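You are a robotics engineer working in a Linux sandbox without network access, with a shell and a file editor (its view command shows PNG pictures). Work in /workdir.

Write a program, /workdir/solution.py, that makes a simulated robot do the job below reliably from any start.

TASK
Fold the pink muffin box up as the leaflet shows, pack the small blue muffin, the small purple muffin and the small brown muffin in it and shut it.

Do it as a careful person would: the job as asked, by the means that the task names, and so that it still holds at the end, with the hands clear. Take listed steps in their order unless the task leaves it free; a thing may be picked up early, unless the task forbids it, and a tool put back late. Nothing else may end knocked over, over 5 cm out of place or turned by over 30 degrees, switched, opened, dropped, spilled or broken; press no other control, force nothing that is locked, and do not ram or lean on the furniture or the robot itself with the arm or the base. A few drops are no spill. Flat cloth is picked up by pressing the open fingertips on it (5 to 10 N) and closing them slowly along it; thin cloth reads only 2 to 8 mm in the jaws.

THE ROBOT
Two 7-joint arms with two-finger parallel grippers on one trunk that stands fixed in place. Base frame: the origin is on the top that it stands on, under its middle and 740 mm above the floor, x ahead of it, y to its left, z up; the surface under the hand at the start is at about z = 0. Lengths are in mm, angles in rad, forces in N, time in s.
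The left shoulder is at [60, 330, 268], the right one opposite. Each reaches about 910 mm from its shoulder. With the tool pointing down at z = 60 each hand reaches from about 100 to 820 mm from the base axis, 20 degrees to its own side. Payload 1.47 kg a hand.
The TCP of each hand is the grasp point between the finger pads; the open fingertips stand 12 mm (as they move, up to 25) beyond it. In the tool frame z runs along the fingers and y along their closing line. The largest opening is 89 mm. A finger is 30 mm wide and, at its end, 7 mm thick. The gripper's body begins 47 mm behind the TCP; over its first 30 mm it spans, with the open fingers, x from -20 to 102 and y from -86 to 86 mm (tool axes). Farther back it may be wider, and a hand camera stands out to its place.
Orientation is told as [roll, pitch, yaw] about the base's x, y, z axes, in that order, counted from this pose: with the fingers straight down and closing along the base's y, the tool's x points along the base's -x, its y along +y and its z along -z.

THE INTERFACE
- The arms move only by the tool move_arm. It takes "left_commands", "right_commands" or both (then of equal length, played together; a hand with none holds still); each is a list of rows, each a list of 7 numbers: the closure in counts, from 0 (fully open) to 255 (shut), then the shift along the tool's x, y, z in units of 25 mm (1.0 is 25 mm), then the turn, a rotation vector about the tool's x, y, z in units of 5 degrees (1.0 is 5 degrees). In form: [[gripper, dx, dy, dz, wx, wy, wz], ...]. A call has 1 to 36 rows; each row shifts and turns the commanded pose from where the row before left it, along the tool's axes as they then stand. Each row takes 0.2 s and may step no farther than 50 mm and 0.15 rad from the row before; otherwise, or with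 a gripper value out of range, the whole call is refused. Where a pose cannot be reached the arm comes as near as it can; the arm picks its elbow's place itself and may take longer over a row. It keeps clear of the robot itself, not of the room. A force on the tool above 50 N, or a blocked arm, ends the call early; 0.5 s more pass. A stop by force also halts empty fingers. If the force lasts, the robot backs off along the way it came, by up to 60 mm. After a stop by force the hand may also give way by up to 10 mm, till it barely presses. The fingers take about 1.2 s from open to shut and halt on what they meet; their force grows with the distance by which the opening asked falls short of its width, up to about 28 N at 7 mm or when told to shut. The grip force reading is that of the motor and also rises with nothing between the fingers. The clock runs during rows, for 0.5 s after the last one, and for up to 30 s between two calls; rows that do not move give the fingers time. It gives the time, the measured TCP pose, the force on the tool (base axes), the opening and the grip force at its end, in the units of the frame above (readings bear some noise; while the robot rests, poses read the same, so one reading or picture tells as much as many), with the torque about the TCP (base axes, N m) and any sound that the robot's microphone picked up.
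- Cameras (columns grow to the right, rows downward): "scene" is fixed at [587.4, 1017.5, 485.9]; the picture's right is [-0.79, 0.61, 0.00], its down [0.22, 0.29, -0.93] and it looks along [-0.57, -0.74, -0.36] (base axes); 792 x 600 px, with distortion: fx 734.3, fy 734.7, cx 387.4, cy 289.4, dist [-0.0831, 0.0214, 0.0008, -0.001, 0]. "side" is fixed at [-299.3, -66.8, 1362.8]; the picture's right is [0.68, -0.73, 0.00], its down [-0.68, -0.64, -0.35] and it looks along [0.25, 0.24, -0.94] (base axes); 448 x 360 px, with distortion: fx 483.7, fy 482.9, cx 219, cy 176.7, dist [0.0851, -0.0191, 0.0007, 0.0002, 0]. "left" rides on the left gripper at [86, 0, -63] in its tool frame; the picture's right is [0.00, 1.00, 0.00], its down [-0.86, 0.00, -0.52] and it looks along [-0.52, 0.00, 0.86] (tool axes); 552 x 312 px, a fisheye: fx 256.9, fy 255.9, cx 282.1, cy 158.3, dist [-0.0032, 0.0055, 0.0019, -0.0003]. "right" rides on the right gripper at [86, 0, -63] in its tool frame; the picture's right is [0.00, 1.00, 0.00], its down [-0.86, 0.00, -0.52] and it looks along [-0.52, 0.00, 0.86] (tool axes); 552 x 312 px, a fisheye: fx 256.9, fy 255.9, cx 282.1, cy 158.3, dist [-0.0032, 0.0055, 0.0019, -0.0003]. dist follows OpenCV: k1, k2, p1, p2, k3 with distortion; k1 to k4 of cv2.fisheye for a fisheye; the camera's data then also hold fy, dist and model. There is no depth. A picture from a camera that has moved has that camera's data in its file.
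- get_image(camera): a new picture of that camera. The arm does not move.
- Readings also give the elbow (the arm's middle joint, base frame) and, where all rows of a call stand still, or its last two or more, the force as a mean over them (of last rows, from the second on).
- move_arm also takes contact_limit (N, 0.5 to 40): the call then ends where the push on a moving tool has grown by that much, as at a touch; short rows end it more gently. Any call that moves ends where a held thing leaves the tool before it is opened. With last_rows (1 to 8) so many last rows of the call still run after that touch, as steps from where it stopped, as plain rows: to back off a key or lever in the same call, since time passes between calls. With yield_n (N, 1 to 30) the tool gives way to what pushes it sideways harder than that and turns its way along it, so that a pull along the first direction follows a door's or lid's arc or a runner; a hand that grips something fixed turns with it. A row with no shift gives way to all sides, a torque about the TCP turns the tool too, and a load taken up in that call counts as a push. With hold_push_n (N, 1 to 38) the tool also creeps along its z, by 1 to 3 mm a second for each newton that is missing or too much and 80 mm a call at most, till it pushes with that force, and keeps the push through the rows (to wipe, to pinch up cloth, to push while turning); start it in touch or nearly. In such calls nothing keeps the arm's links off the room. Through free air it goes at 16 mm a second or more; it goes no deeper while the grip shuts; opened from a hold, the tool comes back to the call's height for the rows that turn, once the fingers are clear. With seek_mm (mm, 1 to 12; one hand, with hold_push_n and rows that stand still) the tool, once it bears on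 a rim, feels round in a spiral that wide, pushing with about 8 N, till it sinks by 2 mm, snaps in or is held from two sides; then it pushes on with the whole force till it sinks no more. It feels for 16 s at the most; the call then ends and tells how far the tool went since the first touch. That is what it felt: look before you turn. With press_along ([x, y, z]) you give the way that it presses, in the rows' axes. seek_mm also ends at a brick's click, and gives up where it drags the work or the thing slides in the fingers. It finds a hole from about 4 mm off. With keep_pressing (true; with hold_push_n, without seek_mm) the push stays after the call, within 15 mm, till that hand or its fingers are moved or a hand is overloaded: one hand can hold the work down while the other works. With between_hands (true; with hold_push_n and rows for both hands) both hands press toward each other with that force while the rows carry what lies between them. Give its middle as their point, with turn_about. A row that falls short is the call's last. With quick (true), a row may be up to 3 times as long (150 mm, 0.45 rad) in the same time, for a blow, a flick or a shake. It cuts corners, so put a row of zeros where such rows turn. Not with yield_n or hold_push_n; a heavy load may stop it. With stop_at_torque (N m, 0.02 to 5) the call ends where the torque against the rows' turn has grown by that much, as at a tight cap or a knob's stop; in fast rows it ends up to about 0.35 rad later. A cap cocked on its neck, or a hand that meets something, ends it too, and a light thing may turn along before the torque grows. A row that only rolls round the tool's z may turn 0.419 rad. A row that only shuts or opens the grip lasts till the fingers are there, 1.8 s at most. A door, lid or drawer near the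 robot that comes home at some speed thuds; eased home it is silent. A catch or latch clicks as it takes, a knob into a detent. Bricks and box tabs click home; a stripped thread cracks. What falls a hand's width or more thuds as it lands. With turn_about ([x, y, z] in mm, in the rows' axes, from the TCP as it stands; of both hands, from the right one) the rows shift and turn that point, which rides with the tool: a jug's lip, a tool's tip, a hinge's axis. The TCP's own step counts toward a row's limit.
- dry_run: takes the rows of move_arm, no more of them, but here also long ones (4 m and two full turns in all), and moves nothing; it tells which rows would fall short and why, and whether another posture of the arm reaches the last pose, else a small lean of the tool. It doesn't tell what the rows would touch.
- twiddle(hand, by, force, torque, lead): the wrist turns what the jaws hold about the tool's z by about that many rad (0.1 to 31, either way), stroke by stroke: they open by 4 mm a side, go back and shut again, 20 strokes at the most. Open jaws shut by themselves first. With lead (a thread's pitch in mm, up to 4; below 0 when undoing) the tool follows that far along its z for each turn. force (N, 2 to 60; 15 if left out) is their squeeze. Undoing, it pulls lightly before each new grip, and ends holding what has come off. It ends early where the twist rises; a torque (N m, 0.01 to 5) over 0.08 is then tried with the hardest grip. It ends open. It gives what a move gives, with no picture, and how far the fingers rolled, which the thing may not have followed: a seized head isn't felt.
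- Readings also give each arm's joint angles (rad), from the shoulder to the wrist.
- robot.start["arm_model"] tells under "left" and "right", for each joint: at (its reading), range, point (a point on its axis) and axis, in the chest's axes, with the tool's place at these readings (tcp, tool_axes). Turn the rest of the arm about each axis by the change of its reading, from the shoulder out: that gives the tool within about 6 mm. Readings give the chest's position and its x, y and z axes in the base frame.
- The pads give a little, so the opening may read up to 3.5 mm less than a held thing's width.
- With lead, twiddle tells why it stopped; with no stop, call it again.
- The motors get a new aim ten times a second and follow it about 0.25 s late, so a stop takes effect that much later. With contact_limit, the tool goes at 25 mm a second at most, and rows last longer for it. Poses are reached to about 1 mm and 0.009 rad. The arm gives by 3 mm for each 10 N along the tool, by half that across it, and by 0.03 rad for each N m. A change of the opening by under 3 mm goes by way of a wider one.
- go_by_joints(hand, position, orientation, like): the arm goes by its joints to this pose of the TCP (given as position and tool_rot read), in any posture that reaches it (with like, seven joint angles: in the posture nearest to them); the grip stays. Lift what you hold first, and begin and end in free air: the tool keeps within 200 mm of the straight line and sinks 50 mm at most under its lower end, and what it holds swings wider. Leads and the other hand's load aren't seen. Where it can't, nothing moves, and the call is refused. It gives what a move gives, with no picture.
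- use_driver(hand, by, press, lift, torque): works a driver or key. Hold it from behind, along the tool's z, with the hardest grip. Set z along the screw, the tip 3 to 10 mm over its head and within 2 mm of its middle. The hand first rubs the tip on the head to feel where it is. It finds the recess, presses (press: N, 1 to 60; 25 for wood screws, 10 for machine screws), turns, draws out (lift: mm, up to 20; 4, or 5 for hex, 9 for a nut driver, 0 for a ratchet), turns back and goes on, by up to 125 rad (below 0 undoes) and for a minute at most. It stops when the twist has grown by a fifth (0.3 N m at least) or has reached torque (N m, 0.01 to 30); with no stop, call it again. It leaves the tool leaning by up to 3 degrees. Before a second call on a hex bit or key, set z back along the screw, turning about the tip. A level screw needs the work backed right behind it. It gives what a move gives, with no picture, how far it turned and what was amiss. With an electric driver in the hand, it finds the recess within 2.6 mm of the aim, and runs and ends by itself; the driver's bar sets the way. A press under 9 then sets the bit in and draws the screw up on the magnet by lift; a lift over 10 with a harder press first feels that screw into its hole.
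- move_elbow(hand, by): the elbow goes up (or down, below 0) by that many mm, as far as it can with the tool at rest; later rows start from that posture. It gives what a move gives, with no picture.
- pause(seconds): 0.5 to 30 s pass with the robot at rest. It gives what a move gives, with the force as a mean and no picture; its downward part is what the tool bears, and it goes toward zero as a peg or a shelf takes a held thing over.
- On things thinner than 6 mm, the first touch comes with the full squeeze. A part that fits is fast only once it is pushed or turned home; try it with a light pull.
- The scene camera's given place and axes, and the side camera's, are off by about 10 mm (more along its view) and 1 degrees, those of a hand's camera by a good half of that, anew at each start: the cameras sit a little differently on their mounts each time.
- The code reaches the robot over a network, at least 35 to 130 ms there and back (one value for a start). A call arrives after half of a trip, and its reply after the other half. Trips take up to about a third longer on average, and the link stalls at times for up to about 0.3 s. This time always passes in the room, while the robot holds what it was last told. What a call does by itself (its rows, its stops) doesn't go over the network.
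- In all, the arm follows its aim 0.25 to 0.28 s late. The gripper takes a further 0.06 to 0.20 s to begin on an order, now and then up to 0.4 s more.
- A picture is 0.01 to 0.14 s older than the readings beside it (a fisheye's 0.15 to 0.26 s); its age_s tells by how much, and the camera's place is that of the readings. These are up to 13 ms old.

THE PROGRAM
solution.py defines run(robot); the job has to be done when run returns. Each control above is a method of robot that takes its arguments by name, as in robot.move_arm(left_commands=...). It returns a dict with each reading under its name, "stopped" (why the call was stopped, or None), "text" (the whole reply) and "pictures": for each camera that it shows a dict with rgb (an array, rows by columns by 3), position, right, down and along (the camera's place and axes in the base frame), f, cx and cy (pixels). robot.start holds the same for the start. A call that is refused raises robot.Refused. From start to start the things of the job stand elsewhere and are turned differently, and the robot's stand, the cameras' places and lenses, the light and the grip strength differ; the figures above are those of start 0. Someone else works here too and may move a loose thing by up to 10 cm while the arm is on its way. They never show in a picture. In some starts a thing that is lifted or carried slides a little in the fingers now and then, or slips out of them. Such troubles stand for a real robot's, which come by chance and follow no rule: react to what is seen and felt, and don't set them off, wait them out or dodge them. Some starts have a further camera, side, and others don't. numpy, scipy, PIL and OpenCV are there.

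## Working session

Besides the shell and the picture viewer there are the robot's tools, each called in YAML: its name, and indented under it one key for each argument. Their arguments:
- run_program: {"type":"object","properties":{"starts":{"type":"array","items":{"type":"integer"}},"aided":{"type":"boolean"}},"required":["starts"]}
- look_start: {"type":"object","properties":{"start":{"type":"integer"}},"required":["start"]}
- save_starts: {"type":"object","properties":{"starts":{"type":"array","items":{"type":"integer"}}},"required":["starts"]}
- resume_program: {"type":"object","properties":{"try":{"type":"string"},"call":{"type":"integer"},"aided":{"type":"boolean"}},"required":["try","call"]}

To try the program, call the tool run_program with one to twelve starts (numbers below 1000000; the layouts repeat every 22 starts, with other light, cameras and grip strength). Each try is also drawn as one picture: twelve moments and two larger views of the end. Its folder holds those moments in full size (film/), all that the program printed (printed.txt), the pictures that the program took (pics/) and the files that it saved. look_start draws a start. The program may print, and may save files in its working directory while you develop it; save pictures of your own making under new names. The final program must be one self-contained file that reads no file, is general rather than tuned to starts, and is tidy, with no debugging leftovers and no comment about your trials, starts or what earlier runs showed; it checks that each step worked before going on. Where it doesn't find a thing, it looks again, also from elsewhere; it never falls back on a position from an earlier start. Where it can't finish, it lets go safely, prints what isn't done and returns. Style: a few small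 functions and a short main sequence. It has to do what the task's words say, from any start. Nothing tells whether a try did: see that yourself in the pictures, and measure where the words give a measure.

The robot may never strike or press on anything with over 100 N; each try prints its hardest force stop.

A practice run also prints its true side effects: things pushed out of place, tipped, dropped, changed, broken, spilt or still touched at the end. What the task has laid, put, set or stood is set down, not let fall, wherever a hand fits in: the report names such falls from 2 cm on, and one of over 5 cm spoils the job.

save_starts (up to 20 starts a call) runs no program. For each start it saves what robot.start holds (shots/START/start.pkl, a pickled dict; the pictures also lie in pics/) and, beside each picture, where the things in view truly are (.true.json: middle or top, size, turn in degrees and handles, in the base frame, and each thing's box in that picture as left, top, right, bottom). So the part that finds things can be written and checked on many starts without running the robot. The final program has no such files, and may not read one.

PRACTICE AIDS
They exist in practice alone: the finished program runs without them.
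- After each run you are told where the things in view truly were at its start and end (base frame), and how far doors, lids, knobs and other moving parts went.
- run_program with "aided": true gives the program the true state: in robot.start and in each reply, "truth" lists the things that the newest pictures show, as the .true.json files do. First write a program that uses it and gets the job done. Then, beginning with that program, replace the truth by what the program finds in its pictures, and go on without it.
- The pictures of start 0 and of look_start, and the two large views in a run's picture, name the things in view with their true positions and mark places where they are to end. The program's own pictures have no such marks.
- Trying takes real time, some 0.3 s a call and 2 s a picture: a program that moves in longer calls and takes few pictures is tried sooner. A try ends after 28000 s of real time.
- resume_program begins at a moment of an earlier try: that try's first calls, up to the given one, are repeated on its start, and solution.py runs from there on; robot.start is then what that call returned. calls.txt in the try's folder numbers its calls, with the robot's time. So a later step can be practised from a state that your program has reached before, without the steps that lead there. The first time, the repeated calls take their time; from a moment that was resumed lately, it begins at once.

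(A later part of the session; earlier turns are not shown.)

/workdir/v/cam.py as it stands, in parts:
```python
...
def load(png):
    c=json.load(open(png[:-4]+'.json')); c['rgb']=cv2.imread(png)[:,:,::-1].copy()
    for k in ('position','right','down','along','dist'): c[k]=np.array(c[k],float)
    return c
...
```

```bash
cd /workdir; cat sol/c_fold.py
```

```text
# ----------------------------------------------------------------- folding
# A crease is a Frame on the fold line whose u points out along the flat panel.

def lift_panel(hand, crease, length, yaw, twin):
    """Push on a flat panel's edge with the fingers' narrow side, so that friction carries it up.

    The first pass only gives the edge some height; the second has a safe hold and stays on it.
    Of twin creases the outer one takes the fold only while the panel is pushed hard toward it.
    Returns the crease where it was felt.
    """
    def at(u, z, lean=0):
        return crease.pose(u + 15, 0, z, yaw, (lean, 0))

    def reach():
        return crease.local(fingertips(hand.pose))[0] - 15

    def arc(angle):
        out, up = unit(angle)
        return crease.way(out, 0, up) * (length - 1)

    def seat(z, force):
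        for _ in range(4):
            if not hand.feel(at(length - 17, z), limit=3.5, step=1.2):
                return False
            if hand.press(crease.way(-1, 0), force) or z > 1:
                return True
            hand.move(at(reach() + 1.5, z), rest=1)
        return False

    def swing(first, last, force, slope):
        felt = crease.part(reach() - length * unit(first)[0], 0)
        angles = np.linspace(first, last, int((last - first) / 3) + 1)[1:]
        hand.push(-arc(slope), force, *[shifted(hand.aim, arc(a) - arc(first)) for a in angles], rest=1)
        return felt if np.linalg.norm(hand.force) > 2 else None

    def back_off(z):
        hand.move(at(length + 10, fingertips(hand.pose)[2] + 3), at(length + 10, 8), at(length + 8, z), step=14, rest=1)

    hand.move(at(length + 9, 95), at(length + 9, 10), at(length + 9, 4))
    for _ in range(5):
        hand.move(at(length + 8, 1), rest=1)
        hand.move(at(length + 7, 0.5), rest=1)
        felt = seat(0.5, 11) and swing(1, 19 if twin else 42, 11, 12)
        if felt and twin:
            if swing(19, 34, 19, 20) and swing(34, 58, 19, 40) and fingertips(hand.pose)[2] > 0.6 * length:
                return felt
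        elif felt:
            back_off(3.5)
            if felt := seat(3.5, 7) and swing(17, 50, 7, 0):
                hand.move(shifted(at(0.25 * length, 0.7 * length, 10), felt.origin - crease.origin), step=5)
                return felt
        back_off(4)
    raise Trouble("a panel did not come up with the finger")


def fold_panel(hand, crease, length, yaw, turn, top, now, twin=False):
    """Raise a panel, unless it stands up now, and bend it to the angle top, for it springs back by half."""
    def at(angle, stage=None):
        out, up = unit(angle)
        lean = np.interp(stage or angle, (60, 150), (10, 22))
        radius = length - np.interp(stage or angle, (100, 140), (13, 9))
        above = 1.5 + 12 * max(0, -unit(angle + lean)[1])
        return crease.pose(radius * out + above * up, 0, 1.5 + radius * up - above * out, turn, (lean, 0), edge=-6)

    if now < 22:
        crease = lift_panel(hand, crease, length, yaw, twin)
    hand.move(crease.pose(length + 20, 0, 0.75 * length, yaw, (5, 0)), step=15)
    hand.fly(crease.pose(length + 16, 0, 0.5 * length, turn, (5, 0)))
    hand.move(crease.pose(length + 6, 0, 8, turn, (10, 0), edge=-6),
              *map(at, np.linspace(25, top - 30, 14)), step=10)
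    hand.feel(*map(at, np.linspace(top - 25, top, 6)), limit=27)
    hand.move(hand.aim, rest=1)
    if np.linalg.norm(hand.force) < 1.5:
        raise Trouble("a panel is not under the finger")
    for _ in range(7):
        short = (at(top) - hand.pose)[:3]
        if short[2] > -1.5:
            break
        room = (42 - np.linalg.norm(hand.force)) / 4
        back = [shifted(hand.aim, -6 * normal(short))] if room < 1 else []
        hand.move(*back, shifted(hand.aim, normal(short) * min(np.linalg.norm(short), 4, room)), step=4, rest=1)
    back = [at(a, stage=180) for a in np.linspace(top, top / 2, 8)[1:]]
    hand.move(*back, shifted(at(top / 2, stage=80), crease.way(18, 0, 8)), step=12)
    hand.move(crease.pose(length - 5, 0, 110, turn))
    return crease


def fold_beside(left, right, box, side, u, v, length, top, now):
    """Fold a panel at the box's far (1) or near (-1) side: the left hand holds, the right one folds."""
    yaw, lean = 90 * (1 - side), (-22 * side, 0)
    left.fly(box.pose(-15 * side, v + 27, 130, yaw, lean))
    left.hold_down(box, -7 * side, v + 27, yaw, 29, brace=(4 * side, 0), lean=lean)
    right.fly(box.pose(side * (u + length - 15), v - 75, 110, -90 + 45 * side),
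              box.pose(side * (u + length + 24), v - 25, 100, -yaw))
    fold_panel(right, box.part(side * u, v - 25, yaw), length, -yaw, -90, top, now)
    left.rise()
    left.fly(shifted(left.aim, box.way(0, 130, 60)))
    right.rise(150)
    right.straighten()


def fold_side(left, right, box, name):
    fold_beside(left, right, box, SIDES[name], 76.5, 20, 51, 164, box.angles[name + " side"])


def fold_wing(left, right, box, name):
    fold_beside(left, right, box, SIDES[name], 72, -188, 43.5, 174, box.angles[name + " wing"])


def fold_ear(hand, box, side, end, yaw, lean=0):
    """Sweep an ear round with one finger, then pinch it against its side wall."""
    def at(angle, room=0):
        along, across = unit(angle)
        offset = 1.5 + room + 6.5 * abs(along) + 15 * abs(across)
        pad = 83 - 35 * across + offset * along
        opening = max(np.interp(angle, (20, 70, 100, 170), (70, 100, 100, 78)) - pad, 0)
        tilt = np.interp(angle, (-40, 70), (lean, 0))
        v = 78 + 35 * along + offset * across
        return box.pose(side * (pad + opening / 2), end * v, 12, yaw, (tilt, 0), opening)

    hand.move(shifted(at(-55, 7), 85 * UP), at(-55, 7))
    hand.move(*[at(a) for a in np.linspace(-50, 170, 23)], step=10, rest=4)
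    if hand.pose[6] < 7:
        raise Trouble("an ear is not between the fingers")
    free = box.pose(side * 50, end * 42, 12, yaw, opening=76)
    hand.move(free, step=3, rest=2)
    hand.move(shifted(free, 85 * UP))


def fold_ears(left, right, box):
    left.fly(box.pose(0, 160, 110, 90))
    left.hold_down(box, 0, 160, 90, 15)
    right.fly(box.pose(0, -110, 110, -90))
    fold_ear(right, box, -1, -1, -90, lean=12)
    fold_ear(right, box, 1, -1, -90)
    left.rise()
    right.fly(box.pose(30, -150, 110, -270))
    right.hold_down(box, 30, -150, -270, 15)
    left.fly(box.pose(100, 110, 110, 90))
    fold_ear(left, box, 1, 1, 90)
    fold_ear(left, box, -1, 1, 90)
    right.rise()


def pull_front_wall_up(hand, crease):
    """Take the inner wall, which stands up from the flat front wall, and lift the front wall by it."""
    def at(angle, opening=0, depth=26):
        lean = min(angle, 20)
        u, z = 58 * unit(angle) + depth * unit(90 + lean)
        return crease.pose(u, 0, z + 1.5, 180, (-lean, 0), opening)

    hand.move(at(0, 44, 90), at(0, 44))
    hand.move(at(0), rest=4)
    if not 0.5 < hand.pose[6] < 8:
        raise Trouble("the inner wall is not between the fingers")
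    hand.move(*map(at, range(5, 71, 5)), rest=1)
    hand.move(at(70, 40), rest=2)
    hand.move(shifted(at(70, 70), crease.way(30, 0, 35)))


def roll_inner_wall(hand, crease):
    """Stand the front wall up with one finger and curl the inner wall over the ears with the other."""
    def jaw(u, z, opening, lean):
        return crease.pose(u, 0, z, 180, (lean, 0), opening, edge=opening / 2)

    def curl(angle, lean):
        inward, down = unit(angle)
        opening = (2.5 + 35 * inward + 1.5 * down) / unit(lean)[0]
        return jaw(2.5, 59.5 - 35 * down + 1.5 * inward - opening * unit(lean)[1], opening, lean)

    hand.move(jaw(72, 100, 76, 30), jaw(72, 18, 76, 30))
    hand.move(*[jaw(3 + 44 * unit(a)[0], 44 * unit(a)[1] - 1, 72, np.interp(a, (35, 90), (30, 45)))
                for a in range(30, 91, 6)], rest=1)
    hand.move(curl(-25, 45), step=4, rest=2)
    hand.move(curl(0, 33), curl(20, 22), curl(40, 10), step=4, turn=3, rest=2)
    hand.move(curl(55, 3), curl(70, 0), curl(82, 0), step=2, turn=3, rest=2)
    hand.move(shifted(jaw(1.5, 20, 9, 0), 0, opening=0), rest=4)
    if hand.pose[6] > 20:
        raise Trouble("the inner wall did not go down")


def lock_tabs(left, right, crease):
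    """The right hand presses the wall's top flat; the left one pinches the tabs over their slots and lets them sink."""
    def astride(opening, z=16):
        return box.pose(u, 83 - max(opening, 9.4) / 2, z, 180, (20, 0), opening)

    box = crease.part(-81.5, 0, -90)
    u = -crease.local(left.pose[:3])[1]
    left.move(shifted(left.aim, 0, opening=16), rest=2)
    left.move(astride(15), step=3, turn=4)
    right.rise()
    right.fly(box.pose(-20, -70, 125, -225), box.pose(-40, -70, 125, -160), box.pose(-70, -70, 125, -90))
    right.move(box.pose(-85, 20, 110, -90, (-25, 0)))
    right.touch_down(box, u - 65, 76, -90, (-25, 0), z=56)
    for force in (30, 32, 34):
        right.press(-UP, force)
    right.push(-UP, 37, keep_pressing=True)
    for opening in (7, 0, 0, 0, 0, 0):
        left.move(astride(opening), rest=3)
        left.move(astride(14), rest=3)
        if left.clicks + right.clicks > 1:
            break
    right.move(box.pose(u - 75, 76, 100, -90, (-25, 0)), box.pose(-85, 20, 110, -90, (-25, 0)),
               box.pose(0, -100, 130, -90))
    left.move(box.pose(u, 72, 16, 180, (20, 0), 30), rest=3)
    left.move(box.pose(u + 10, 60, 45, 180, (20, 0), 80), rest=1)
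    left.move(box.pose(u + 30, 70, 120, 180, (20, 0), 80))


def fold_front(left, right, box):
    left.fly(box.pose(0, 211, 110, 90))
    right.fly(box.pose(10, -65, 110, -270, (0, -18)))
    right.hold_down(box, 0, -58, -270, 29, brace=(0, 4), lean=(0, -18))
    crease = box.part(0, 81.5, 90)
    if box.angles["front wall"] < 20:
        felt = fold_panel(left, crease.part(57.5, 0), 50.5, 90, 180, 170, box.angles["inner wall"], twin=True)
        crease = felt.part(-57.5, 0)
        pull_front_wall_up(left, crease)
    else:
        left.fly(crease.pose(90, 0, 130, 180))
    roll_inner_wall(left, crease.part(0, -15))
    lock_tabs(left, right, crease)


def carry(hand, box, goal):
    """Slide the box to goal by its far wall."""
    hand.fly(box.pose(78, 0, 110, 90, opening=50))
    hand.move(box.pose(78, 0, 22, 90, opening=50))
    hand.move(box.pose(76.5, 0, 22, 90), step=3, rest=5)
    if not 0.5 < hand.pose[6] < 14:
        raise Trouble("no wall of the box is between the fingers")
    hand.move(goal.pose(76.5, 0, 22, 90), step=14, turn=2, rest=2)
    hand.move(shifted(hand.aim, 0, opening=30), rest=3)
    hand.rise()


def fold_flap(left, right, box):
    left.fly(box.pose(0, -190, 120, 270, (0, 20)))
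    left.hold_down(box, 0, -200, 270, 29, brace=(0, -4), lean=(0, 20))
    right.fly(box.pose(0, -353, 110, -270))
    fold_panel(right, box.part(0, -285.5, -90), 43.5, -270, -180, 132, box.angles["flap"])
    left.rise()


# ----------------------------------------------------------------- the lid

def behind_lid(box, angle):
    """The right hand's pose on the lid's outside: up to 90 degrees the back wall rises, then the lid bends."""
    back, up = unit(angle)
    if angle < 90:
        height, radius = 1.5, np.interp(angle, (40, 80), (182, 170))
    else:
        height, radius = 52.5, np.interp(angle, (110, 150), (119, 112))
    lean = np.interp(angle, (20, 80, 170), (32, 10, 20))
    above = 1.5 + 12 * max(0, -unit(angle + lean)[1])
    hinge = box.part(0, -82, -90)
    return hinge.pose(radius * back + above * up, 0, height + radius * up - above * back, -180, (lean, 0), edge=-6)


def sweep_lid(right, box, first, last):
    angles = np.linspace(first, last, int(abs(last - first) / 5) + 2)
    right.move(*[behind_lid(box, a) for a in angles], step=18, rest=1)


def get_behind_lid(right, box, angle):
    """Come down behind the lid's end and slide the fingers under it."""
    under = behind_lid(box, angle)
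    right.fly(box.pose(0, -335, 170, -180))
    right.move(shifted(under, box.way(0, -65, 0)), under, step=30)


def raise_back_wall(left, right, box):
    """Lift the lid by its flap, then get behind it and stand the back wall up."""
    def at(angle, opening=0, away=0):
        back, up = unit(angle)
        lean = 0.55 * angle
        v, z = 205 * np.array([-back, up]) + (14 + away) * unit(90 - lean)
        return box.pose(0, v - 82, z + 1.5, -180, (0, lean), opening)

    left.fly(box.pose(0, 30, 120, 270, (0, 20)))
    left.hold_down(box, 0, 25, 270, 15, lean=(0, 20))
    right.fly(at(0, 76, 80))
    right.move(at(0, 76))
    right.move(at(0), rest=6)
    if not 0.5 < right.pose[6] < 8:
        raise Trouble("the lid's flap is not between the fingers")
    right.move(*map(at, range(4, 69, 4)), *map(at, range(62, 31, -6)), rest=1)
    right.move(at(32, 60), rest=3)
    right.move(at(32, 60, 60))
    get_behind_lid(right, box, 10)
    sweep_lid(right, box, 10, 100)
    sweep_lid(right, box, 100, 40)
    right.move(box.pose(0, -290, 120, -180, (0, 0)), box.pose(0, -320, 170, -180))
    left.rise()


def on_lid(box, tilt, radius, lean, opening):
    """The right hand's forward finger bears on the lid, which stands open by tilt."""
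    ahead, up = unit(tilt)
    above = 1.5 + 3.5 * abs(unit(lean - tilt)[1])
    return box.part(0, -82, -90).pose(above * up - radius * ahead, 0, 52.5 + radius * up + above * ahead,
                                      -180, (lean, 0), opening, edge=-opening / 2 - 3.5)


def lower_lid(right, *poses, limit=12):
    if right.feel(*poses, limit=limit, step=4):
        raise Trouble("the lid catches on the box")


def bring_lid_over(right, box):
    """Once bent, the lid gives sooner than the back wall; then each of the two gets a finger."""
    if box.angles["lid"] < 25:
        get_behind_lid(right, box, 25)
        sweep_lid(right, box, 25, 120)
        lower_lid(right, *[behind_lid(box, a) for a in range(125, 146, 5)])
        right.move(on_lid(box, 35, 98, 24, 30), on_lid(box, 35, 62, 30, 85), step=8, rest=2)
    else:
        corner = on_lid(box, 36, 40, 45, 40)
        right.fly(shifted(corner, box.way(0, -130, 110)))
        right.move(shifted(corner, box.way(0, -90, -12)), step=30)
        lower_lid(right, corner)


def shut_lid(left, right, box):
    """The right hand brings the lid over; the left one keeps the box from sliding, then tucks the flap in."""
    def front(v, z, lean):
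        return box.pose(0, v + 15 * unit(lean)[0], z - 15 * unit(lean)[1], 270, (0, lean), 56)

    def astride(tilt, radius=76):
        return on_lid(box, tilt, radius, tilt + 11, 85)

    left.fly(front(100, 120, 30))
    left.move(front(94, 38, 30), front(83, 38, 30), step=20)
    bring_lid_over(right, box)
    lower_lid(right, astride(33, 64), astride(28, 72), astride(24))
    left.move(front(125, 45, 25), front(122, 72, 0))
    left.move(front(85, 63, 0), step=4)
    left.move(front(66, 62, 12), step=4, rest=1)
    lower_lid(right, *map(astride, (21, 18, 15, 12)), limit=20)
    left.move(front(70, 64, 20), step=2, turn=3)
    lower_lid(right, *map(astride, (10, 8)), limit=20)
    left.move(front(80, 68, 20), front(110, 110, 20), step=10)
    lower_lid(right, astride(5), limit=20)
    right.feel(*map(astride, range(4, -3, -1)), limit=10)
    right.move(right.aim, rest=2)
    gap = right.pose[2] - astride(0)[2]
    right.move(astride(8, 70), step=3, rest=1)
    if gap > 3:
        raise Trouble("the lid does not go right down")
    right.rise(150)


# ------------------------------------------------------------- the muffins

def over_muffin(place, z, twist, opening):
    """Near its own base the left hand leans outward, so that the arm need not fold up."""
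    x, y = place[:2] - SHOULDERS["left"][:2]
    bearing = np.degrees(np.arctan2(y, x))
    lean = np.degrees(np.arcsin(np.clip((225 - np.hypot(x, y)) / 270, 0, 0.5)))
    yaw = twist + (bearing + 180 if lean > 5 else max(bearing + 180, 160))
    return BASE.pose(*place[:2], z, yaw, lean * unit(yaw - 180), opening)


def pick_muffin(left, colour, place, twist, opening):
    """Close in on a muffin by sight and lift it; twist turns the fingers to other sides of it."""
    left.swing_to(over_muffin(place, 120, twist, opening))
    for _ in range(5):
        seen = find_muffins(left.look()).get(colour)
        if seen is None:
            raise Trouble(f"the {colour} muffin is not where it was")
        centred, place = np.linalg.norm(seen - place) < 5 and fingertips(left.pose)[2] < 80, seen
        if centred:
            break
        left.move(over_muffin(place, 66, twist, opening), step=20, rest=1)
    left.move(over_muffin(place, 46, twist, opening), step=20)
    if left.feel(over_muffin(place, 16, twist, opening), limit=4, step=5) and fingertips(left.pose)[2] > 21:
        raise Trouble(f"a finger came down on something beside the {colour} muffin")
    left.move(over_muffin(place, 16, twist, MUFFIN_GRIP), rest=4)
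    left.move(shifted(left.aim, 70 * UP), step=20)


def free_spots(taken):
    """Places in the box, each with the hand's yaw; those clear of the muffins in it come first."""
    def crowding(spot):
        return -min([np.linalg.norm(spot[:2] - other) for other in taken] + [59])

    return sorted(np.array([(32, 22, 180), (-32, 22, 180), (0, -33, 90), (42, -28, 180), (-42, -28, 180), (0, 30, 90),
                            (45, 0, 180), (-45, 0, 180)]), key=crowding)


def set_muffin(left, box, spots):
    """Lower the muffin at one spot after another, until it reaches the floor."""
    def check_hold():
        if not left.holds_muffin():
            raise Trouble("no muffin is between the fingers")

    tilt = np.hypot(*left.aim[4:6])
    for u, v, yaw in spots:
        high, rim, low = (box.pose(u, v, z, yaw, tilt * unit(yaw - 180), MUFFIN_GRIP) for z in (88, 56, 11))
        check_hold()
        left.swing_to(high)
        check_hold()
        left.move(rim, step=15)
        check_hold()
        left.feel(low, limit=2.5, step=3)
        if fingertips(left.pose)[2] < 34:
            left.move(shifted(left.aim, 0, opening=61), rest=3)
            left.rise(110)
            return
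        left.move(high, step=15)
    raise Trouble("the muffin finds no room in the box")


# --------------------------------------------------- making room on the table

def see_leaflet(hand, near):
    x, y, _ = near.origin
    guesses = [(foot, y + aside, near.yaw) for foot in (250, 330, 420, 505) for aside in (-130, 0, 130)]
    first = (420, 0.7 * y, 210) if x > 460 else (290, 0.7 * y, 300)
    for place in (first, (340, 0.7 * y, 300), (260, 0.4 * y, 300)):
        hand.fly(BASE.pose(*place, 0))
        if leaflet := find_leaflet(hand.look(), guesses):
            return leaflet
    raise Trouble("the leaflet is not to be seen")


def see_blank(hand, x, y):
    pose = (BASE.pose(max(x + 85, 235), max(y - 60, -170), 215, 180) if hand.name == "left"
            else BASE.pose(max(x + 45, 235), y - 60, 205, 0, (30, 0)))
    for shift in ([0, 0, 0], [0, 60, 85], [60, 0, 85]):
        hand.fly(shifted(pose, shift))
        if blank := find_blank(hand.look()):
            return blank
    raise Trouble("the blank is not to be seen")


def nearest_x(leaflet):
    return min(leaflet.point(0, v)[0] for v in (-210, 210))


def push_leaflet(hand, leaflet):
    """Push the leaflet's stand away by its foot."""
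    x, y, _ = leaflet.origin
    hand.move(*[BASE.pose(*leaflet.point(-44, min(0, 140 - y), z), 0, opening=80) for z in (150, 30)],
              BASE.pose(x - 44, y, 20, 0, opening=80))
    hand.move(BASE.pose(max(x - 44, 470), y, 20, 0, opening=80), step=18)
    hand.feel(BASE.pose(502, y, 20, 0, opening=80), limit=9, step=5)
    hand.move(BASE.pose(400, y, 110, 0, opening=80))


def pull_leaflet(hand, leaflet, home):
    """Hook the fingers behind the leaflet's top edge and draw it home."""
    def hook(frame, u, z):
        return frame.pose(u, 0, z, 0, (-30, 0), 70)

    hand.move(hook(leaflet, 156, 290), step=30)
    if hand.feel(hook(leaflet, 174, 280), limit=6, step=5):
        hand.move(shifted(hand.aim, leaflet.way(-4, 0)))
    hand.feel(shifted(hand.aim, (250 - fingertips(hand.pose)[2]) * UP), limit=10, step=5)
    hand.move(hook(home, 186, 250), step=14, turn=2)
    hand.move(hook(home, 196, 252), hook(home, 196, 300))


def drag_blank(hand, box, goal):
    """One stroke toward the goal with the open fingertips pressed on the blank."""
    way = goal.origin - box.origin
    along = box.axes.T @ normal(way)
    u, v, _ = -35 * along
    yaw = (np.degrees(np.arctan2(along[1], along[0])) + 90) % 180 - 90
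    if hand.name == "left":
        v, yaw = max(v, -115 - box.origin[1]), yaw + 180 * (yaw < 30)
    else:
        yaw -= 180 * (yaw > 30)
    u = max(u, (165 - box.point(0, v)[0]) / box.axes[0, 0])
    hand.touch_down(box, u, v, yaw, opening=70)
    end = hand.pose[:2] + normal(way)[:2] * min(1.15 * np.linalg.norm(way), (112 - u) / 0.35, 230)
    for _ in range(5):
        hand.move(shifted(hand.aim, -2.2 * UP))
        if not hand.feel(np.r_[end, hand.aim[2:]], limit=14, step=5):
            break
    hand.move(shifted(hand.aim, 20 * UP), step=10)


def push_box(left, box, x, y):
    """Push the shut box by its far wall until that is at x, and on the way toward y."""
    left.fly(box.pose(99, 0, 110, 0, opening=70))
    left.move(box.pose(99, 0, 26, 0, opening=70))
    aside = 0.35 * (box.origin[0] + 76 - x)
    left.move(BASE.pose(x + 23, box.origin[1] + np.clip(y - box.origin[1], -aside, aside), 26, 0, opening=70),
              step=14, turn=2)
    left.move(shifted(left.aim, [10, 0, 0]), shifted(left.aim, [10, 0, 90]))
```

View /workdir/runs/062_start3017/film.png

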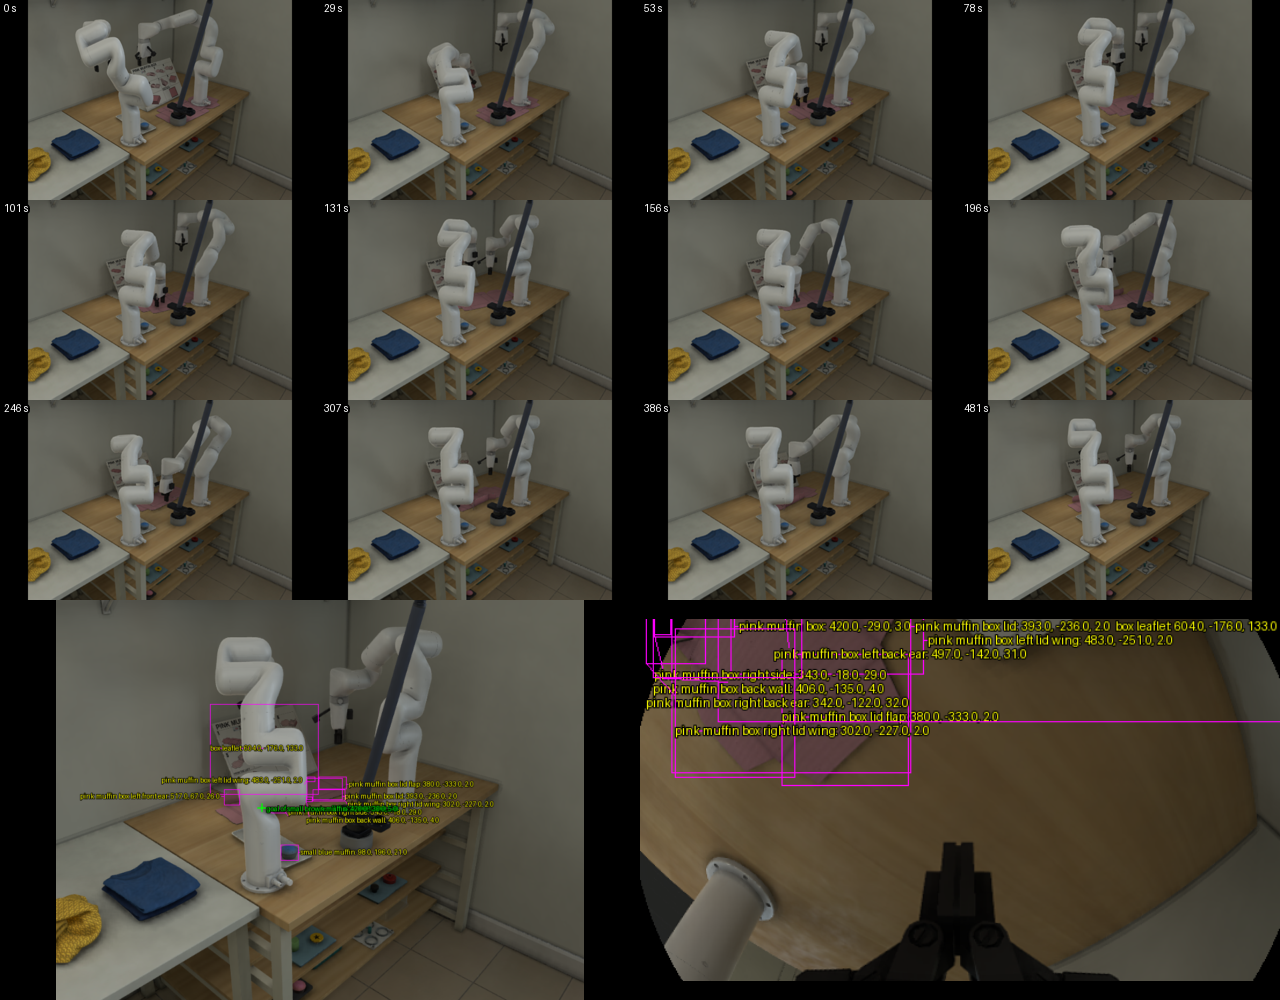

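```bash
cd /workdir; cat sol/a_motion.py; cat dev/mk; cat dev/hook.py; cat dev/pp.py
```

```text
"""Folds the pink muffin box, packs the three muffins in it and shuts it.

Lengths are in mm, angles in degrees, forces in N.
A hand's pose is an array: x, y, z of the TCP, yaw, lean toward x, lean toward y, opening.
The box's frame lies in the middle of its floor; v runs to the front wall and u across.
"""
import re
from contextlib import suppress

import cv2
import numpy as np
from scipy.ndimage import map_coordinates
from scipy.optimize import least_squares
from scipy.spatial.transform import Rotation

UP = np.array([0.0, 0.0, 1.0])
TOOL_DOWN = np.diag([-1.0, 1.0, -1.0])
WIDEST = 88.9
MUFFIN_GRIP = 46
SHOULDERS = {"left": np.array([60, 330, 268]), "right": np.array([60, -330, 268])}


class Trouble(Exception):
    """A step did not work."""


# ---------------------------------------------------------------- geometry

def unit(angle):
    return np.array([np.cos(np.radians(angle)), np.sin(np.radians(angle))])


def normal(vector):
    return vector / np.linalg.norm(vector)


def turned(*vector):
    return Rotation.from_rotvec(vector, degrees=True).as_matrix()


def tool_axes(pose):
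    return turned(-pose[5], pose[4], 0) @ turned(0, 0, pose[3]) @ TOOL_DOWN


def tip_reach(opening):
    """How far the fingertips stand beyond the TCP."""
    return np.sqrt(55 ** 2 - (opening / 2 - 9) ** 2) - 29.7


def fingertips(pose):
    return pose[:3] + tool_axes(pose)[:, 2] * tip_reach(pose[6])


def shifted(pose, by, opening=None):
    return np.r_[pose[:3] + by, pose[3:6], pose[6] if opening is None else opening]


def read_pose(reply, name, yaw_near):
    axes = Rotation.from_euler("xyz", reply[name + "_tool_rot"]).as_matrix()
    slant = np.hypot(*axes[:2, 2])
    lean = axes[:2, 2] * np.degrees(np.arctan2(slant, axes[2, 2])) / max(slant, 1e-9)
    spin = turned(lean[1], -lean[0], 0) @ axes
    yaw = np.degrees(np.arctan2(spin[1, 0], spin[0, 0]))
    yaw += 360 * round((yaw_near - yaw) / 360)
    return np.r_[reply[name + "_position"], yaw, lean, np.clip(reply[name + "_grip_width"], 0, WIDEST)]


class Frame:
    """A place on the table. The yaws of hands count from hand_yaw."""

    def __init__(self, x, y, yaw=0.0, hand_yaw=None):
        self.origin, self.yaw, self.axes = np.array([x, y, 0.0]), yaw, turned(0, 0, yaw)
        self.hand_yaw = yaw if hand_yaw is None else hand_yaw

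    def way(self, u, v, z=0):
        return self.axes @ np.array([u, v, z], float)

    def point(self, u, v, z=0):
        return self.origin + self.way(u, v, z)

    def local(self, point):
        return self.axes.T @ (point - self.origin)

    def part(self, u, v, turn=0):
        return Frame(*self.point(u, v)[:2], self.yaw + turn, self.hand_yaw)

    def pose(self, u, v, z, yaw, lean=(0, 0), opening=0, edge=0):
        """The pose with the fingertips at (u, v, z); edge picks a point along their closing line, toward +u."""
        pose = np.r_[0, 0, 0, self.hand_yaw + yaw, self.way(*lean)[:2], opening]
        axes = tool_axes(pose)
        across = edge * np.sign(axes[:, 1] @ self.axes[:, 0])
        pose[:3] = self.point(u, v, z) - axes @ [0, across, tip_reach(opening)]
        return pose


BASE = Frame(0, 0)


# ------------------------------------------------------------------ motion

def trace(start, goals, step, turn):
    path = []
    for goal in goals:
        change = goal - start
        count = np.ceil(max(np.linalg.norm(change[:3]) / step, np.linalg.norm(change[3:6]) / turn, 1))
        path += [start + change * (i + 1) / count for i in range(int(count))]
        start = goal
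    return path


def rows_along(start, path):
    rows = []
    for pose in path:
        back = tool_axes(start).T
        spin = Rotation.from_matrix(back @ tool_axes(pose)).as_rotvec(degrees=True)
        closure = np.clip(255 * (1 - pose[6] / WIDEST), 0, 255)
        rows.append(np.r_[closure, back @ (pose[:3] - start[:3]) / 25, spin / 5].tolist())
        start = pose
    return rows


class Hand:
    """One arm. aim is the pose that it is told to hold, pose the one that it reads."""

    def __init__(self, robot, name):
        self.robot, self.name, self.mount, self.clicks = robot, name, np.zeros(6), 0
        x, y, _ = robot.start[name + "_position"] - SHOULDERS[name]
        roll = 180 + np.degrees(robot.start[name + "_joint angles"][6])
        self.read(robot.start, np.degrees(np.arctan2(y, x)) + (roll if name == "left" else -roll))
        self.aim, self.unsure = self.pose, True

    def read(self, reply, yaw_near):
        self.reply = reply
        self.clicks += str(reply.get("heard")).count("click")
        self.pose = read_pose(reply, self.name, yaw_near)
        self.force = np.array(reply.get(self.name + "_mean force", reply[self.name + "_wrist_force"]))

    def give(self, force):
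        """How far the TCP yields to a force; each joint is a spring (N mm per rad)."""
        tcp, shoulder, elbow = self.pose[:3], SHOULDERS[self.name], np.array(self.reply[self.name + "_elbow"])
        level = normal(np.cross(UP, tcp - shoulder))
        wrist = tcp + np.cross(level, 76 * tool_axes(self.pose)[:, 2]) - 247 * tool_axes(self.pose)[:, 2]
        joints = ((shoulder, UP, 1.5e6), (shoulder, level, 1.5e6), (shoulder, elbow - shoulder, 1e6),
                  (elbow, level, 1e6), (wrist, wrist - elbow, 1e6), (wrist, level, 0.8e6))
        levers = np.array([np.cross(normal(axis), tcp - point) / np.sqrt(spring) for point, axis, spring in joints])
        return levers.T @ levers @ force + 0.04 * force

    def play(self, path, options):
        """Run one call and keep track of the aim. Returns the number of rows that ran."""
        reply = self.robot.move_arm(**{self.name + "_commands": rows_along(self.aim, path)}, **options)
        row = re.search(r"row (\d+)", reply["stopped"] or "")
        count = min(int(row.group(1)), len(path)) if row else len(path)
        self.aim = path[count - 1].copy()
        self.read(reply, self.aim[3])
        if reply["stopped"] or "hold_push_n" in options:
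            self.aim[:3] = self.pose[:3] - self.give(self.force)
            if reply["stopped"]:
                self.aim[3:6] = self.pose[3:6]
            self.unsure = True
        elif np.linalg.norm(self.force) < 2:
            self.aim[:6] += (self.pose - self.aim)[:6] * (0.9 if self.unsure else 0.5)
            self.unsure = False
        return count

    def move(self, *goals, step=45, turn=8, rest=0, **options):
        """Go through the poses. Returns whether a contact_limit ended the move."""
        path = trace(self.aim, goals, step, turn) + [goals[-1]] * rest
        while path:
            path = path[self.play(path[:36], options):]
            stopped = self.reply["stopped"] or ""
            if "as much as was asked" in stopped:
                return True
            if stopped and "left the tool" not in stopped:
                raise Trouble(f"the {self.name} hand was {stopped}")
            if "out of reach" in self.reply["text"] and np.linalg.norm((self.pose - self.aim)[:3]) > 8:
                raise Trouble(f"the {self.name} hand cannot reach its place")
            if stopped:
                path = trace(self.aim, path or goals[-1:], step, turn)
        return False

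    def fly(self, *goals):
        """Go fast through free air."""
        self.straighten(beyond=60)
        self.move(*goals, step=75, turn=15, rest=1, quick=True)

    def swing_to(self, goal):
        """Go round the arm's own base, at a distance from it."""
        base = SHOULDERS[self.name][:2]
        ends = [pose[:2] - base for pose in (self.aim, goal)]
        radii, bearings = np.linalg.norm(ends, axis=1), [np.degrees(np.arctan2(y, x)) for x, y in ends]
        count = int(abs(bearings[1] - bearings[0]) / 12) + 1
        path = np.linspace(self.aim, goal, count + 1)
        for pose, radius, bearing in zip(path, np.linspace(*radii, count + 1), np.linspace(*bearings, count + 1)):
            pose[:2] = base + radius * unit(bearing)
        self.move(*path[1:], step=48, turn=8)

    def straighten(self, beyond=14):
        """The elbow wanders sideways with time; bring it back over the line from shoulder to hand."""
        joints = np.degrees(self.reply[self.name + "_joint angles"])
        if (abs(joints[2]) < beyond and joints[5] > 0) or fingertips(self.pose)[2] < 100:
            return
        x, y, _ = self.pose[:3] - SHOULDERS[self.name]
        bearing, sign = np.degrees(np.arctan2(y, x)), 1 if self.name == "left" else -1
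        like = np.radians([-sign * bearing, -10, 0, 130, 0, 60, sign * (self.pose[3] - bearing) - 180])
        try:
            self.read(self.robot.go_by_joints(hand=self.name, position=self.pose[:3].tolist(), like=like.tolist(),
                                              orientation=list(self.reply[self.name + "_tool_rot"])), self.pose[3])
        except self.robot.Refused:
            return
        self.aim, self.unsure = np.r_[self.pose[:6], self.aim[6]], True

    def look(self):
        self.straighten()
        return View(self.robot.get_image(camera=self.name)["pictures"][self.name], self.mount)

    def feel(self, *goals, limit=3, step=2.5):
        return self.move(*goals, step=step, contact_limit=limit)

    def press(self, way, force):
        """From a touch, lean on the work with this force. Returns whether it bears it."""
        self.move(shifted(self.aim, self.give(force * way + self.force) + 0.5 * way), step=3, rest=1)
        return -self.force @ way > 0.3 * force

    def push(self, way, force, *goals, step=40, rest=3, **options):
        along = tool_axes(self.aim).T @ normal(way)
        self.move(*(goals or [self.aim]), step=step, rest=rest, hold_push_n=force,
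                  press_along=along.tolist(), **options)

    def rise(self, height=100):
        """Lift the fingertips straight up to this height."""
        gain = max(height - fingertips(self.pose)[2], 10)
        self.move(shifted(self.aim, 10 * UP), shifted(self.aim, gain * UP), step=25)

    def touch_down(self, frame, u, v, yaw, lean=(0, 0), opening=0, z=3):
        """Come down on a face that lies at this height."""
        low = z + 14 * np.sin(np.radians(np.hypot(*lean)))
        self.move(*[frame.pose(u, v, height, yaw, lean, opening) for height in (100, low + 4)])
        if not self.feel(frame.pose(u, v, low - 6, yaw, lean, opening), step=1.2):
            raise Trouble(f"the {self.name} hand found nothing to rest on")

    def hold_down(self, frame, u, v, yaw, force, brace=(0, 0), **place):
        """Press the work on the table until this hand moves again, braced against a push to come."""
        self.touch_down(frame, u, v, yaw, **place)
        self.press(-UP, force)
        self.push(-UP, force, shifted(self.aim, frame.way(*brace)), step=2, keep_pressing=True)
        if self.force[2] < 0.5 * force:
            raise Trouble(f"the {self.name} hand does not bear on the box")

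    def holds_muffin(self):
        return self.aim[6] == MUFFIN_GRIP and MUFFIN_GRIP + 1.5 < self.pose[6] < 62

    def let_go(self):
        """Set down what the fingers carry, open them and rise."""
        if self.holds_muffin():
            self.feel(shifted(self.aim, (8 - fingertips(self.pose)[2]) * UP), step=5)
        if self.pose[6] > 1.5:
            self.move(shifted(self.aim, 0, opening=min(self.pose[6] + 14, 80)), rest=2)
            self.move(shifted(self.aim, 25 * UP, opening=80), step=5)
        self.rise(130)
#!/bin/bash
# dev/mk -> instrumented build; dev/mk final -> the plain program
cd /workdir; if [ "$1" = final ]; then cat sol/*.py > solution.py; else cat sol/*.py dev/hook.py > solution.py; fi; python3 -m py_compile solution.py; python3 -m pyflakes solution.py 2>/dev/null | head

# ================= dev instrumentation =================
import pickle, sys, os
np.set_printoptions(precision=1, suppress=True, linewidth=200)
Rot = Rotation; tipz = tip_reach; HANDS = ('left', 'right')
LOG = open('log.txt', 'w'); REC = open('rec.pkl', 'wb'); PICS = open('pics.pkl', 'wb')
def log(*a): print(*a, file=LOG, flush=True)
SHORT = {'back wall':'BW','front wall':'FW','inner wall':'IW','wall top':'WT','left back ear':'LBE','left front ear':'LFE','left side':'LS','right back ear':'RBE','right front ear':'RFE','right side':'RS','lid':'LID','lid flap':'FL','left lid wing':'LW','right lid wing':'RW'}
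def truth(r): return {t['name'].replace('pink muffin box', 'B').strip(): t for t in r.get('truth', [])}
def rpy2R(r): return Rot.from_euler('xyz', r).as_matrix() @ TOOL_DOWN
def R2rpy(R): return Rot.from_matrix(R @ TOOL_DOWN).as_euler('xyz')
class Spy:
    Refused = None
    def __init__(s, robot):
        s.r = robot; s.start = s.last = robot.start; s.n = 0; s.Refused = robot.Refused; s.seen = {}; s.T = truth(s.last); s.check = True; s.clicked = False
        m = robot.start.get('arm_model') or pickle.load(open('/workdir/shots/0/start.pkl', 'rb'))['arm_model']
        s.arms = {h: Arm(h, m[h]) for h in HANDS}
    def state(s, r):
        T = truth(r); s.T.update(T); b = T.get('B'); S = {}
        if b: S['B'] = '(%.0f,%.0f y%.1f%s)' % (*b['centre'][:2], b['yaw'] % 360 - 180, ' t%.0f' % b['tilt'] if b['tilt'] > 1 else '')
        for n, t in sorted(T.items()):
            if 'now' in t: S[SHORT.get(n[2:], n)] = '%.0f' % (t['now'] if abs(t['now']) > 1.5 else 0); s.seen.setdefault(SHORT.get(n[2:], n), '0')
            elif 'small' in n: S[n.split()[1][:2]] = '(%.0f,%.0f,%.0f%s)' % (*t['centre'], ' t%.0f' % t['tilt'] if t['tilt'] > 4 else '')
            elif 'leaflet' in n: S['leaf'] = '(%.0f,%.0f y%.0f%s)' % (*t['centre'][:2], t['yaw'], ' t%.0f' % t['tilt'] if t['tilt'] > 1 else '')
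        out = ' '.join(k + v for k, v in S.items() if s.seen.get(k) != v); s.seen.update(S); return out
    def tag(s):
        f = sys._getframe(2)
        while f and (f.f_code.co_name in ('play', 'move', 'feel', 'push', 'press', 'move_arm', 'get_image', 'done', 'move_both', 'picture', 'fly', 'look', 'attempt')): f = f.f_back
        return f.f_code.co_name
    def done(s, r, what):
        s.n += 1; s.last = r if 'left_position' in r else s.last
        pickle.dump((s.n, {k: v for k, v in r.items() if k != 'pictures'}), REC); REC.flush()
        st = (r.get('stopped') or '').replace('the force on the tool changed by as much as was asked', 'TOUCH').replace('stopped in ', '').split('; the comm')[0].replace(' (right hand)', '').replace(' (left hand)', '').replace('the held thing left the tool', 'LEFT')
        s.clicked |= 'click' in r.get('text', '')
        extra = ' '.join(l for l in r.get('text', '').split('\n') if 'sound' in l or 'short by' in l or 'hear' in l or 'leant' in l or 'click' in l or 'thud' in l)
        log(' '.join(('#%d %s %s %s | %s %s' % (s.n, s.tag(), what, st, s.state(r), extra)).split()))
        return r
    def move_arm(s, **kw):
        P = {}
        for h in HANDS:
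            if kw.get(h + '_commands'):
                p, R = np.array(s.last[h + '_position']), rpy2R(s.last[h + '_tool_rot']); P[h] = []
                for r in kw[h + '_commands']:
                    p = p + R @ (np.array(r[1:4]) * 25); R = R @ Rot.from_rotvec(np.radians(r[4:]) * 5).as_matrix(); P[h].append((p, R, WIDEST * (1 - r[0] / 255)))
        if s.check:
            g = path_gap(s, P)
            if g[0] < 20: log('  GAP %.0f' % g[0], g[1], g[2], 'row', g[3])
        r = s.r.move_arm(**kw); what = ''
        for h in P:
            q = read_pose(r, h, 0); F = np.array(r.get(h + '_mean force', r[h + '_wrist_force']))
            what += '%s%s w%.0f%s ' % (h[0].upper(), fingertips(q).round(1), q[6], ' F%s' % F.round().astype(int) if np.linalg.norm(F) > 1.7 else '')
        return s.done(r, what)
    def go_by_joints(s, **kw):
        h = kw['hand']; q = np.degrees(s.last[h + '_joint angles']).round()
        try: r = s.r.go_by_joints(**kw)
        except s.Refused as e: log('REFUSED', e); raise
        return s.done(r, 'joints %s %s -> %s' % (h, q, np.degrees(r[h + '_joint angles']).round()))
    def get_image(s, camera):
        r = s.done(s.r.get_image(camera=camera), 'pic ' + camera); p = dict(r['pictures'].get(camera, {}))
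        if p:
            p['rgb'] = cv2.imencode('.png', np.ascontiguousarray(p['rgb']))[1]
            pickle.dump(dict(n=s.n, camera=camera, tag=s.tag(), pic=p, T=dict(s.T), read={k: v for k, v in s.last.items() if k not in ('pictures', 'truth', 'arm_model')}), PICS); PICS.flush()
        return r
    def pause(s, seconds): return s.done(s.r.pause(seconds=seconds), 'pause')
_TN = {c: 'B ' + c.replace('far', 'left').replace('near', 'right').replace('wing', 'lid wing').replace('flap', 'lid flap') for c in CREASES}
_run, _fit, _print, _fl, _fm, _cal = run, fit_box, print, find_leaflet, find_muffins, calibrate
def print(*a, **k):
    if 'file' not in k: log('PRINT', *a); SPY.T and SPY.get_image('scene')
    _print(*a, **k)
def fit_box(views, guesses):
    st, q = _fit(views, guesses); T = SPY.T
    if 'B' in T:
        b = T['B']; tr = np.array([*b['centre'][:2], b['yaw'] % 360 - 180] + [T.get(_TN[c], {}).get('now', 0) for c in CREASES]); e = st - tr
        bad = {c: '%.0f/%.0f' % (a, t) for c, a, t in zip(CREASES, st[3:], tr[3:]) if abs(a - t) > 5}
        log('  SEE%s' % ('!' if abs(e[:2]).max() > 4 or abs(e[2]) > 1.5 or bad or q < 0.85 else ''), st[:3], 'err', e[:3], 'q%.2f' % q, bad or '')
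    else: log('  SEE%s' % ('!' * int(q < 0.85)), st[:3], st[3:].round().astype(int), 'q%.2f' % q)
    return st, q
def find_leaflet(view, guesses):
    f = _fl(view, guesses); log('  LEAF', f and np.r_[f.point(96, 0)[:2], f.yaw - 90]); return f
def find_muffins(view):
    f = _fm(view); log('  MUF', {c: (p - SPY.T.get('small %s muffin' % c, dict(centre=[0, 0]))['centre'][:2]) for c, p in f.items()}); return f
def calibrate(views, state):
    n, q = _cal(views, state); log('  CAL', n, 'q%.2f' % q); return n, q
def run(robot):
    global SPY
    SPY = Spy(robot); _run(SPY); log('END', SPY.last.get('clock'))
def rodr(a, t):
    K = np.array([[0, -a[2], a[1]], [a[2], 0, -a[0]], [-a[1], a[0], 0]]); return np.eye(3) + np.sin(t) * K + (1 - np.cos(t)) * K @ K
class Arm:
    def __init__(s, h, m):
        CH = np.array([0, 0, 267.8]); s.h = h
        s.at = np.array(m['at']); s.rng = np.array(m['range']); s.pt = np.array(m['point']) + CH
        s.ax = np.array(m['axis']); s.ax /= np.linalg.norm(s.ax, axis=1)[:, None]
        s.tcp = np.array(m['tcp']) + CH; s.R = Rot.from_matrix(np.array(m['tool_axes']).T).as_matrix()
    def fk(s, q):
        R = np.eye(3); t = np.zeros(3); P = []; A = []
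        for i in range(7):
            P.append(R @ s.pt[i] + t); A.append(R @ s.ax[i])
            Q = rodr(s.ax[i], q[i] - s.at[i]); t = R @ (s.pt[i] - Q @ s.pt[i]) + t; R = R @ Q
        return R @ s.tcp + t, R @ s.R, np.array(P), np.array(A)
    def ik(s, q, p, R, it=60, q0=None, k=0.0):
        q = np.array(q, float)
        for _ in range(it):
            pp, RR, P, A = s.fk(q)
            e = np.r_[(p - pp) / 300, Rot.from_matrix(R @ RR.T).as_rotvec()]
            J = np.vstack([np.cross(A, pp - P).T / 300, A.T])
            Ji = J.T @ np.linalg.inv(J @ J.T + 1e-5 * np.eye(6))
            d = Ji @ e
            if q0 is not None: d = d + k * (np.eye(7) - Ji @ J) @ (q0 - q)
            n = np.abs(d).max(); q += d * min(1, 0.15 / max(n, 1e-9))
            if n < 1e-4: break
        return q
    def posture(s, p, R):
        d = p - 150 * R[:, 2] - s.pt[0]; az = np.arctan2(d[1], d[0]); yaw = np.arctan2(-R[1, 0], -R[0, 0])
        sg = s.ax[0][2] > 0
        q7 = (np.pi + (az - yaw) * (1 if sg else -1) + np.pi) % (2 * np.pi) - np.pi
        q0 = np.array([az if sg else -az, 0, 0, 2.3, 0, 0.8, q7])
        return s.ik(q0, p, R, q0=q0, k=0.3)
from scipy.spatial.distance import cdist
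def _box(x0,x1,y0,y1,z0,z1,s=16):
    g=[np.linspace(a,b,max(2,int(np.ceil((b-a)/s))+1)) for a,b in ((x0,x1),(y0,y1),(z0,z1))]
    P=np.stack(np.meshgrid(*g,indexing='ij'),-1); m=np.zeros(P.shape[:3],bool)
    m[[0,-1]]=True; m[:,[0,-1]]=True; m[:,:,[0,-1]]=True
    return P[m]
_FIX=np.vstack([_box(-26,26,-51,51,-95,-47),_box(-35,35,-46,46,-150,-95),_box(-50,-30,-18,18,-115,-70),_box(73,110,-14,14,-104,-67),_box(35,75,-5,5,-125,-100),_box(-10,10,38,52,-175,-157)])
def cloud(p,R,w,P=None):
    "spheres (x,y,z,r) of a hand and, with the joints' points P, of its arm"
    F=[]; w=max(w,0)
    for s in (1,-1):
        F+=[_box(-15,15,w/2,w/2+7,tipz(w)-12,tipz(w))*[1,s,1],_box(-15,15,w/2,w/2+15,tipz(w)-50,tipz(w)-12)*[1,s,1],_box(-10,10,40,52+34*(w/89)**0.6,-95,-55)*[1,s,1]]
    H=np.vstack([_FIX]+F); S=[np.c_[H@R.T+p,np.zeros(len(H))]]
    S.append(np.array([[*(p+R[:,2]*z),40] for z in (-165,-190,-215,-245)]))
    if P is not None:
        side=normal(np.cross(UP,P[3]-P[1]) if abs(P[3]-P[1])[:2].max()>40 else np.cross(UP,P[5]-P[1]))*75
        for a,c,r in ((P[1]-side,P[1]+side,48),(P[5],p-R[:,2]*247,50),(P[3],P[5],58),(P[1],P[2],62),(P[1]*[1,1,0],P[1],55)):
            S.append(np.array([[*(a+(c-a)*t),r] for t in np.linspace(0,1,8)]))
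    return np.vstack(S)
def gap(A,B):
    D=cdist(A[:,:3],B[:,:3])-A[:,3:]-B[:,3]
    i,j=np.unravel_index(D.argmin(),D.shape); return D[i,j],A[i],B[j]
def path_gap(b,poses):
    q={h:np.array(b.last[h+'_joint angles']) for h in HANDS}; best=(1e9,); n=max(map(len,poses.values())); C={}
    for i in sorted({*range(0,n,2),n-1}):
        for h in HANDS:
            if h in poses:
                p,R,w=poses[h][i]; q[h]=b.arms[h].ik(q[h],p,R,it=12)
            elif h in C: continue
            else: p,R,w=np.array(b.last[h+'_position']),rpy2R(b.last[h+'_tool_rot']),b.last[h+'_grip_width']
            C[h]=cloud(p,R,w,b.arms[h].fk(q[h])[2])
        g=gap(C['left'],C['right'])
        if g[0]<best[0]: best=(*g,i)
    return best
import pickle,cv2,numpy as np,sys
def pics(run):
    f=open('/workdir/runs/%s/pics.pkl'%run,'rb'); out=[]
    while True:
        try: d=pickle.load(f)
        except EOFError: break
        d['pic']['rgb']=cv2.imdecode(d['pic']['rgb'],1); out.append(d)
    return out
if __name__=='__main__':
    ims=[]
    for a in sys.argv[1:]:
        r,n=a.split(':'); ims+=[cv2.resize(d['pic']['rgb'],(552,312))[...,::-1] for d in pics(r) if d['n']==int(n)]
    if len(ims)%2: ims.append(ims[0]*0)
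    cv2.imwrite('/workdir/v/m.png',np.vstack([np.hstack(ims[i:i+2]) for i in range(0,len(ims),2)]))
```

```bash
cd /workdir; python3 - <<'E'
import cv2,numpy as np,json,glob
fs=sorted(glob.glob('runs/062_start3017/pics/*_left.png'))[-10:]
ims=[]
for f in fs:
    im=cv2.imread(f); j=json.load(open(f.replace('.png','.json')))
    im=np.clip(im.astype(float)*1.6,0,255).astype(np.uint8)
    cv2.putText(im,f.split('/')[-1]+' '+str(np.round(j['position'])),(5,20),0,0.55,(0,255,255),1); ims.append(im)
cv2.imwrite('v/m.png',np.vstack([np.hstack(ims[i:i+2]) for i in range(0,len(ims),2)]))
E
```

```text
(no output)
```

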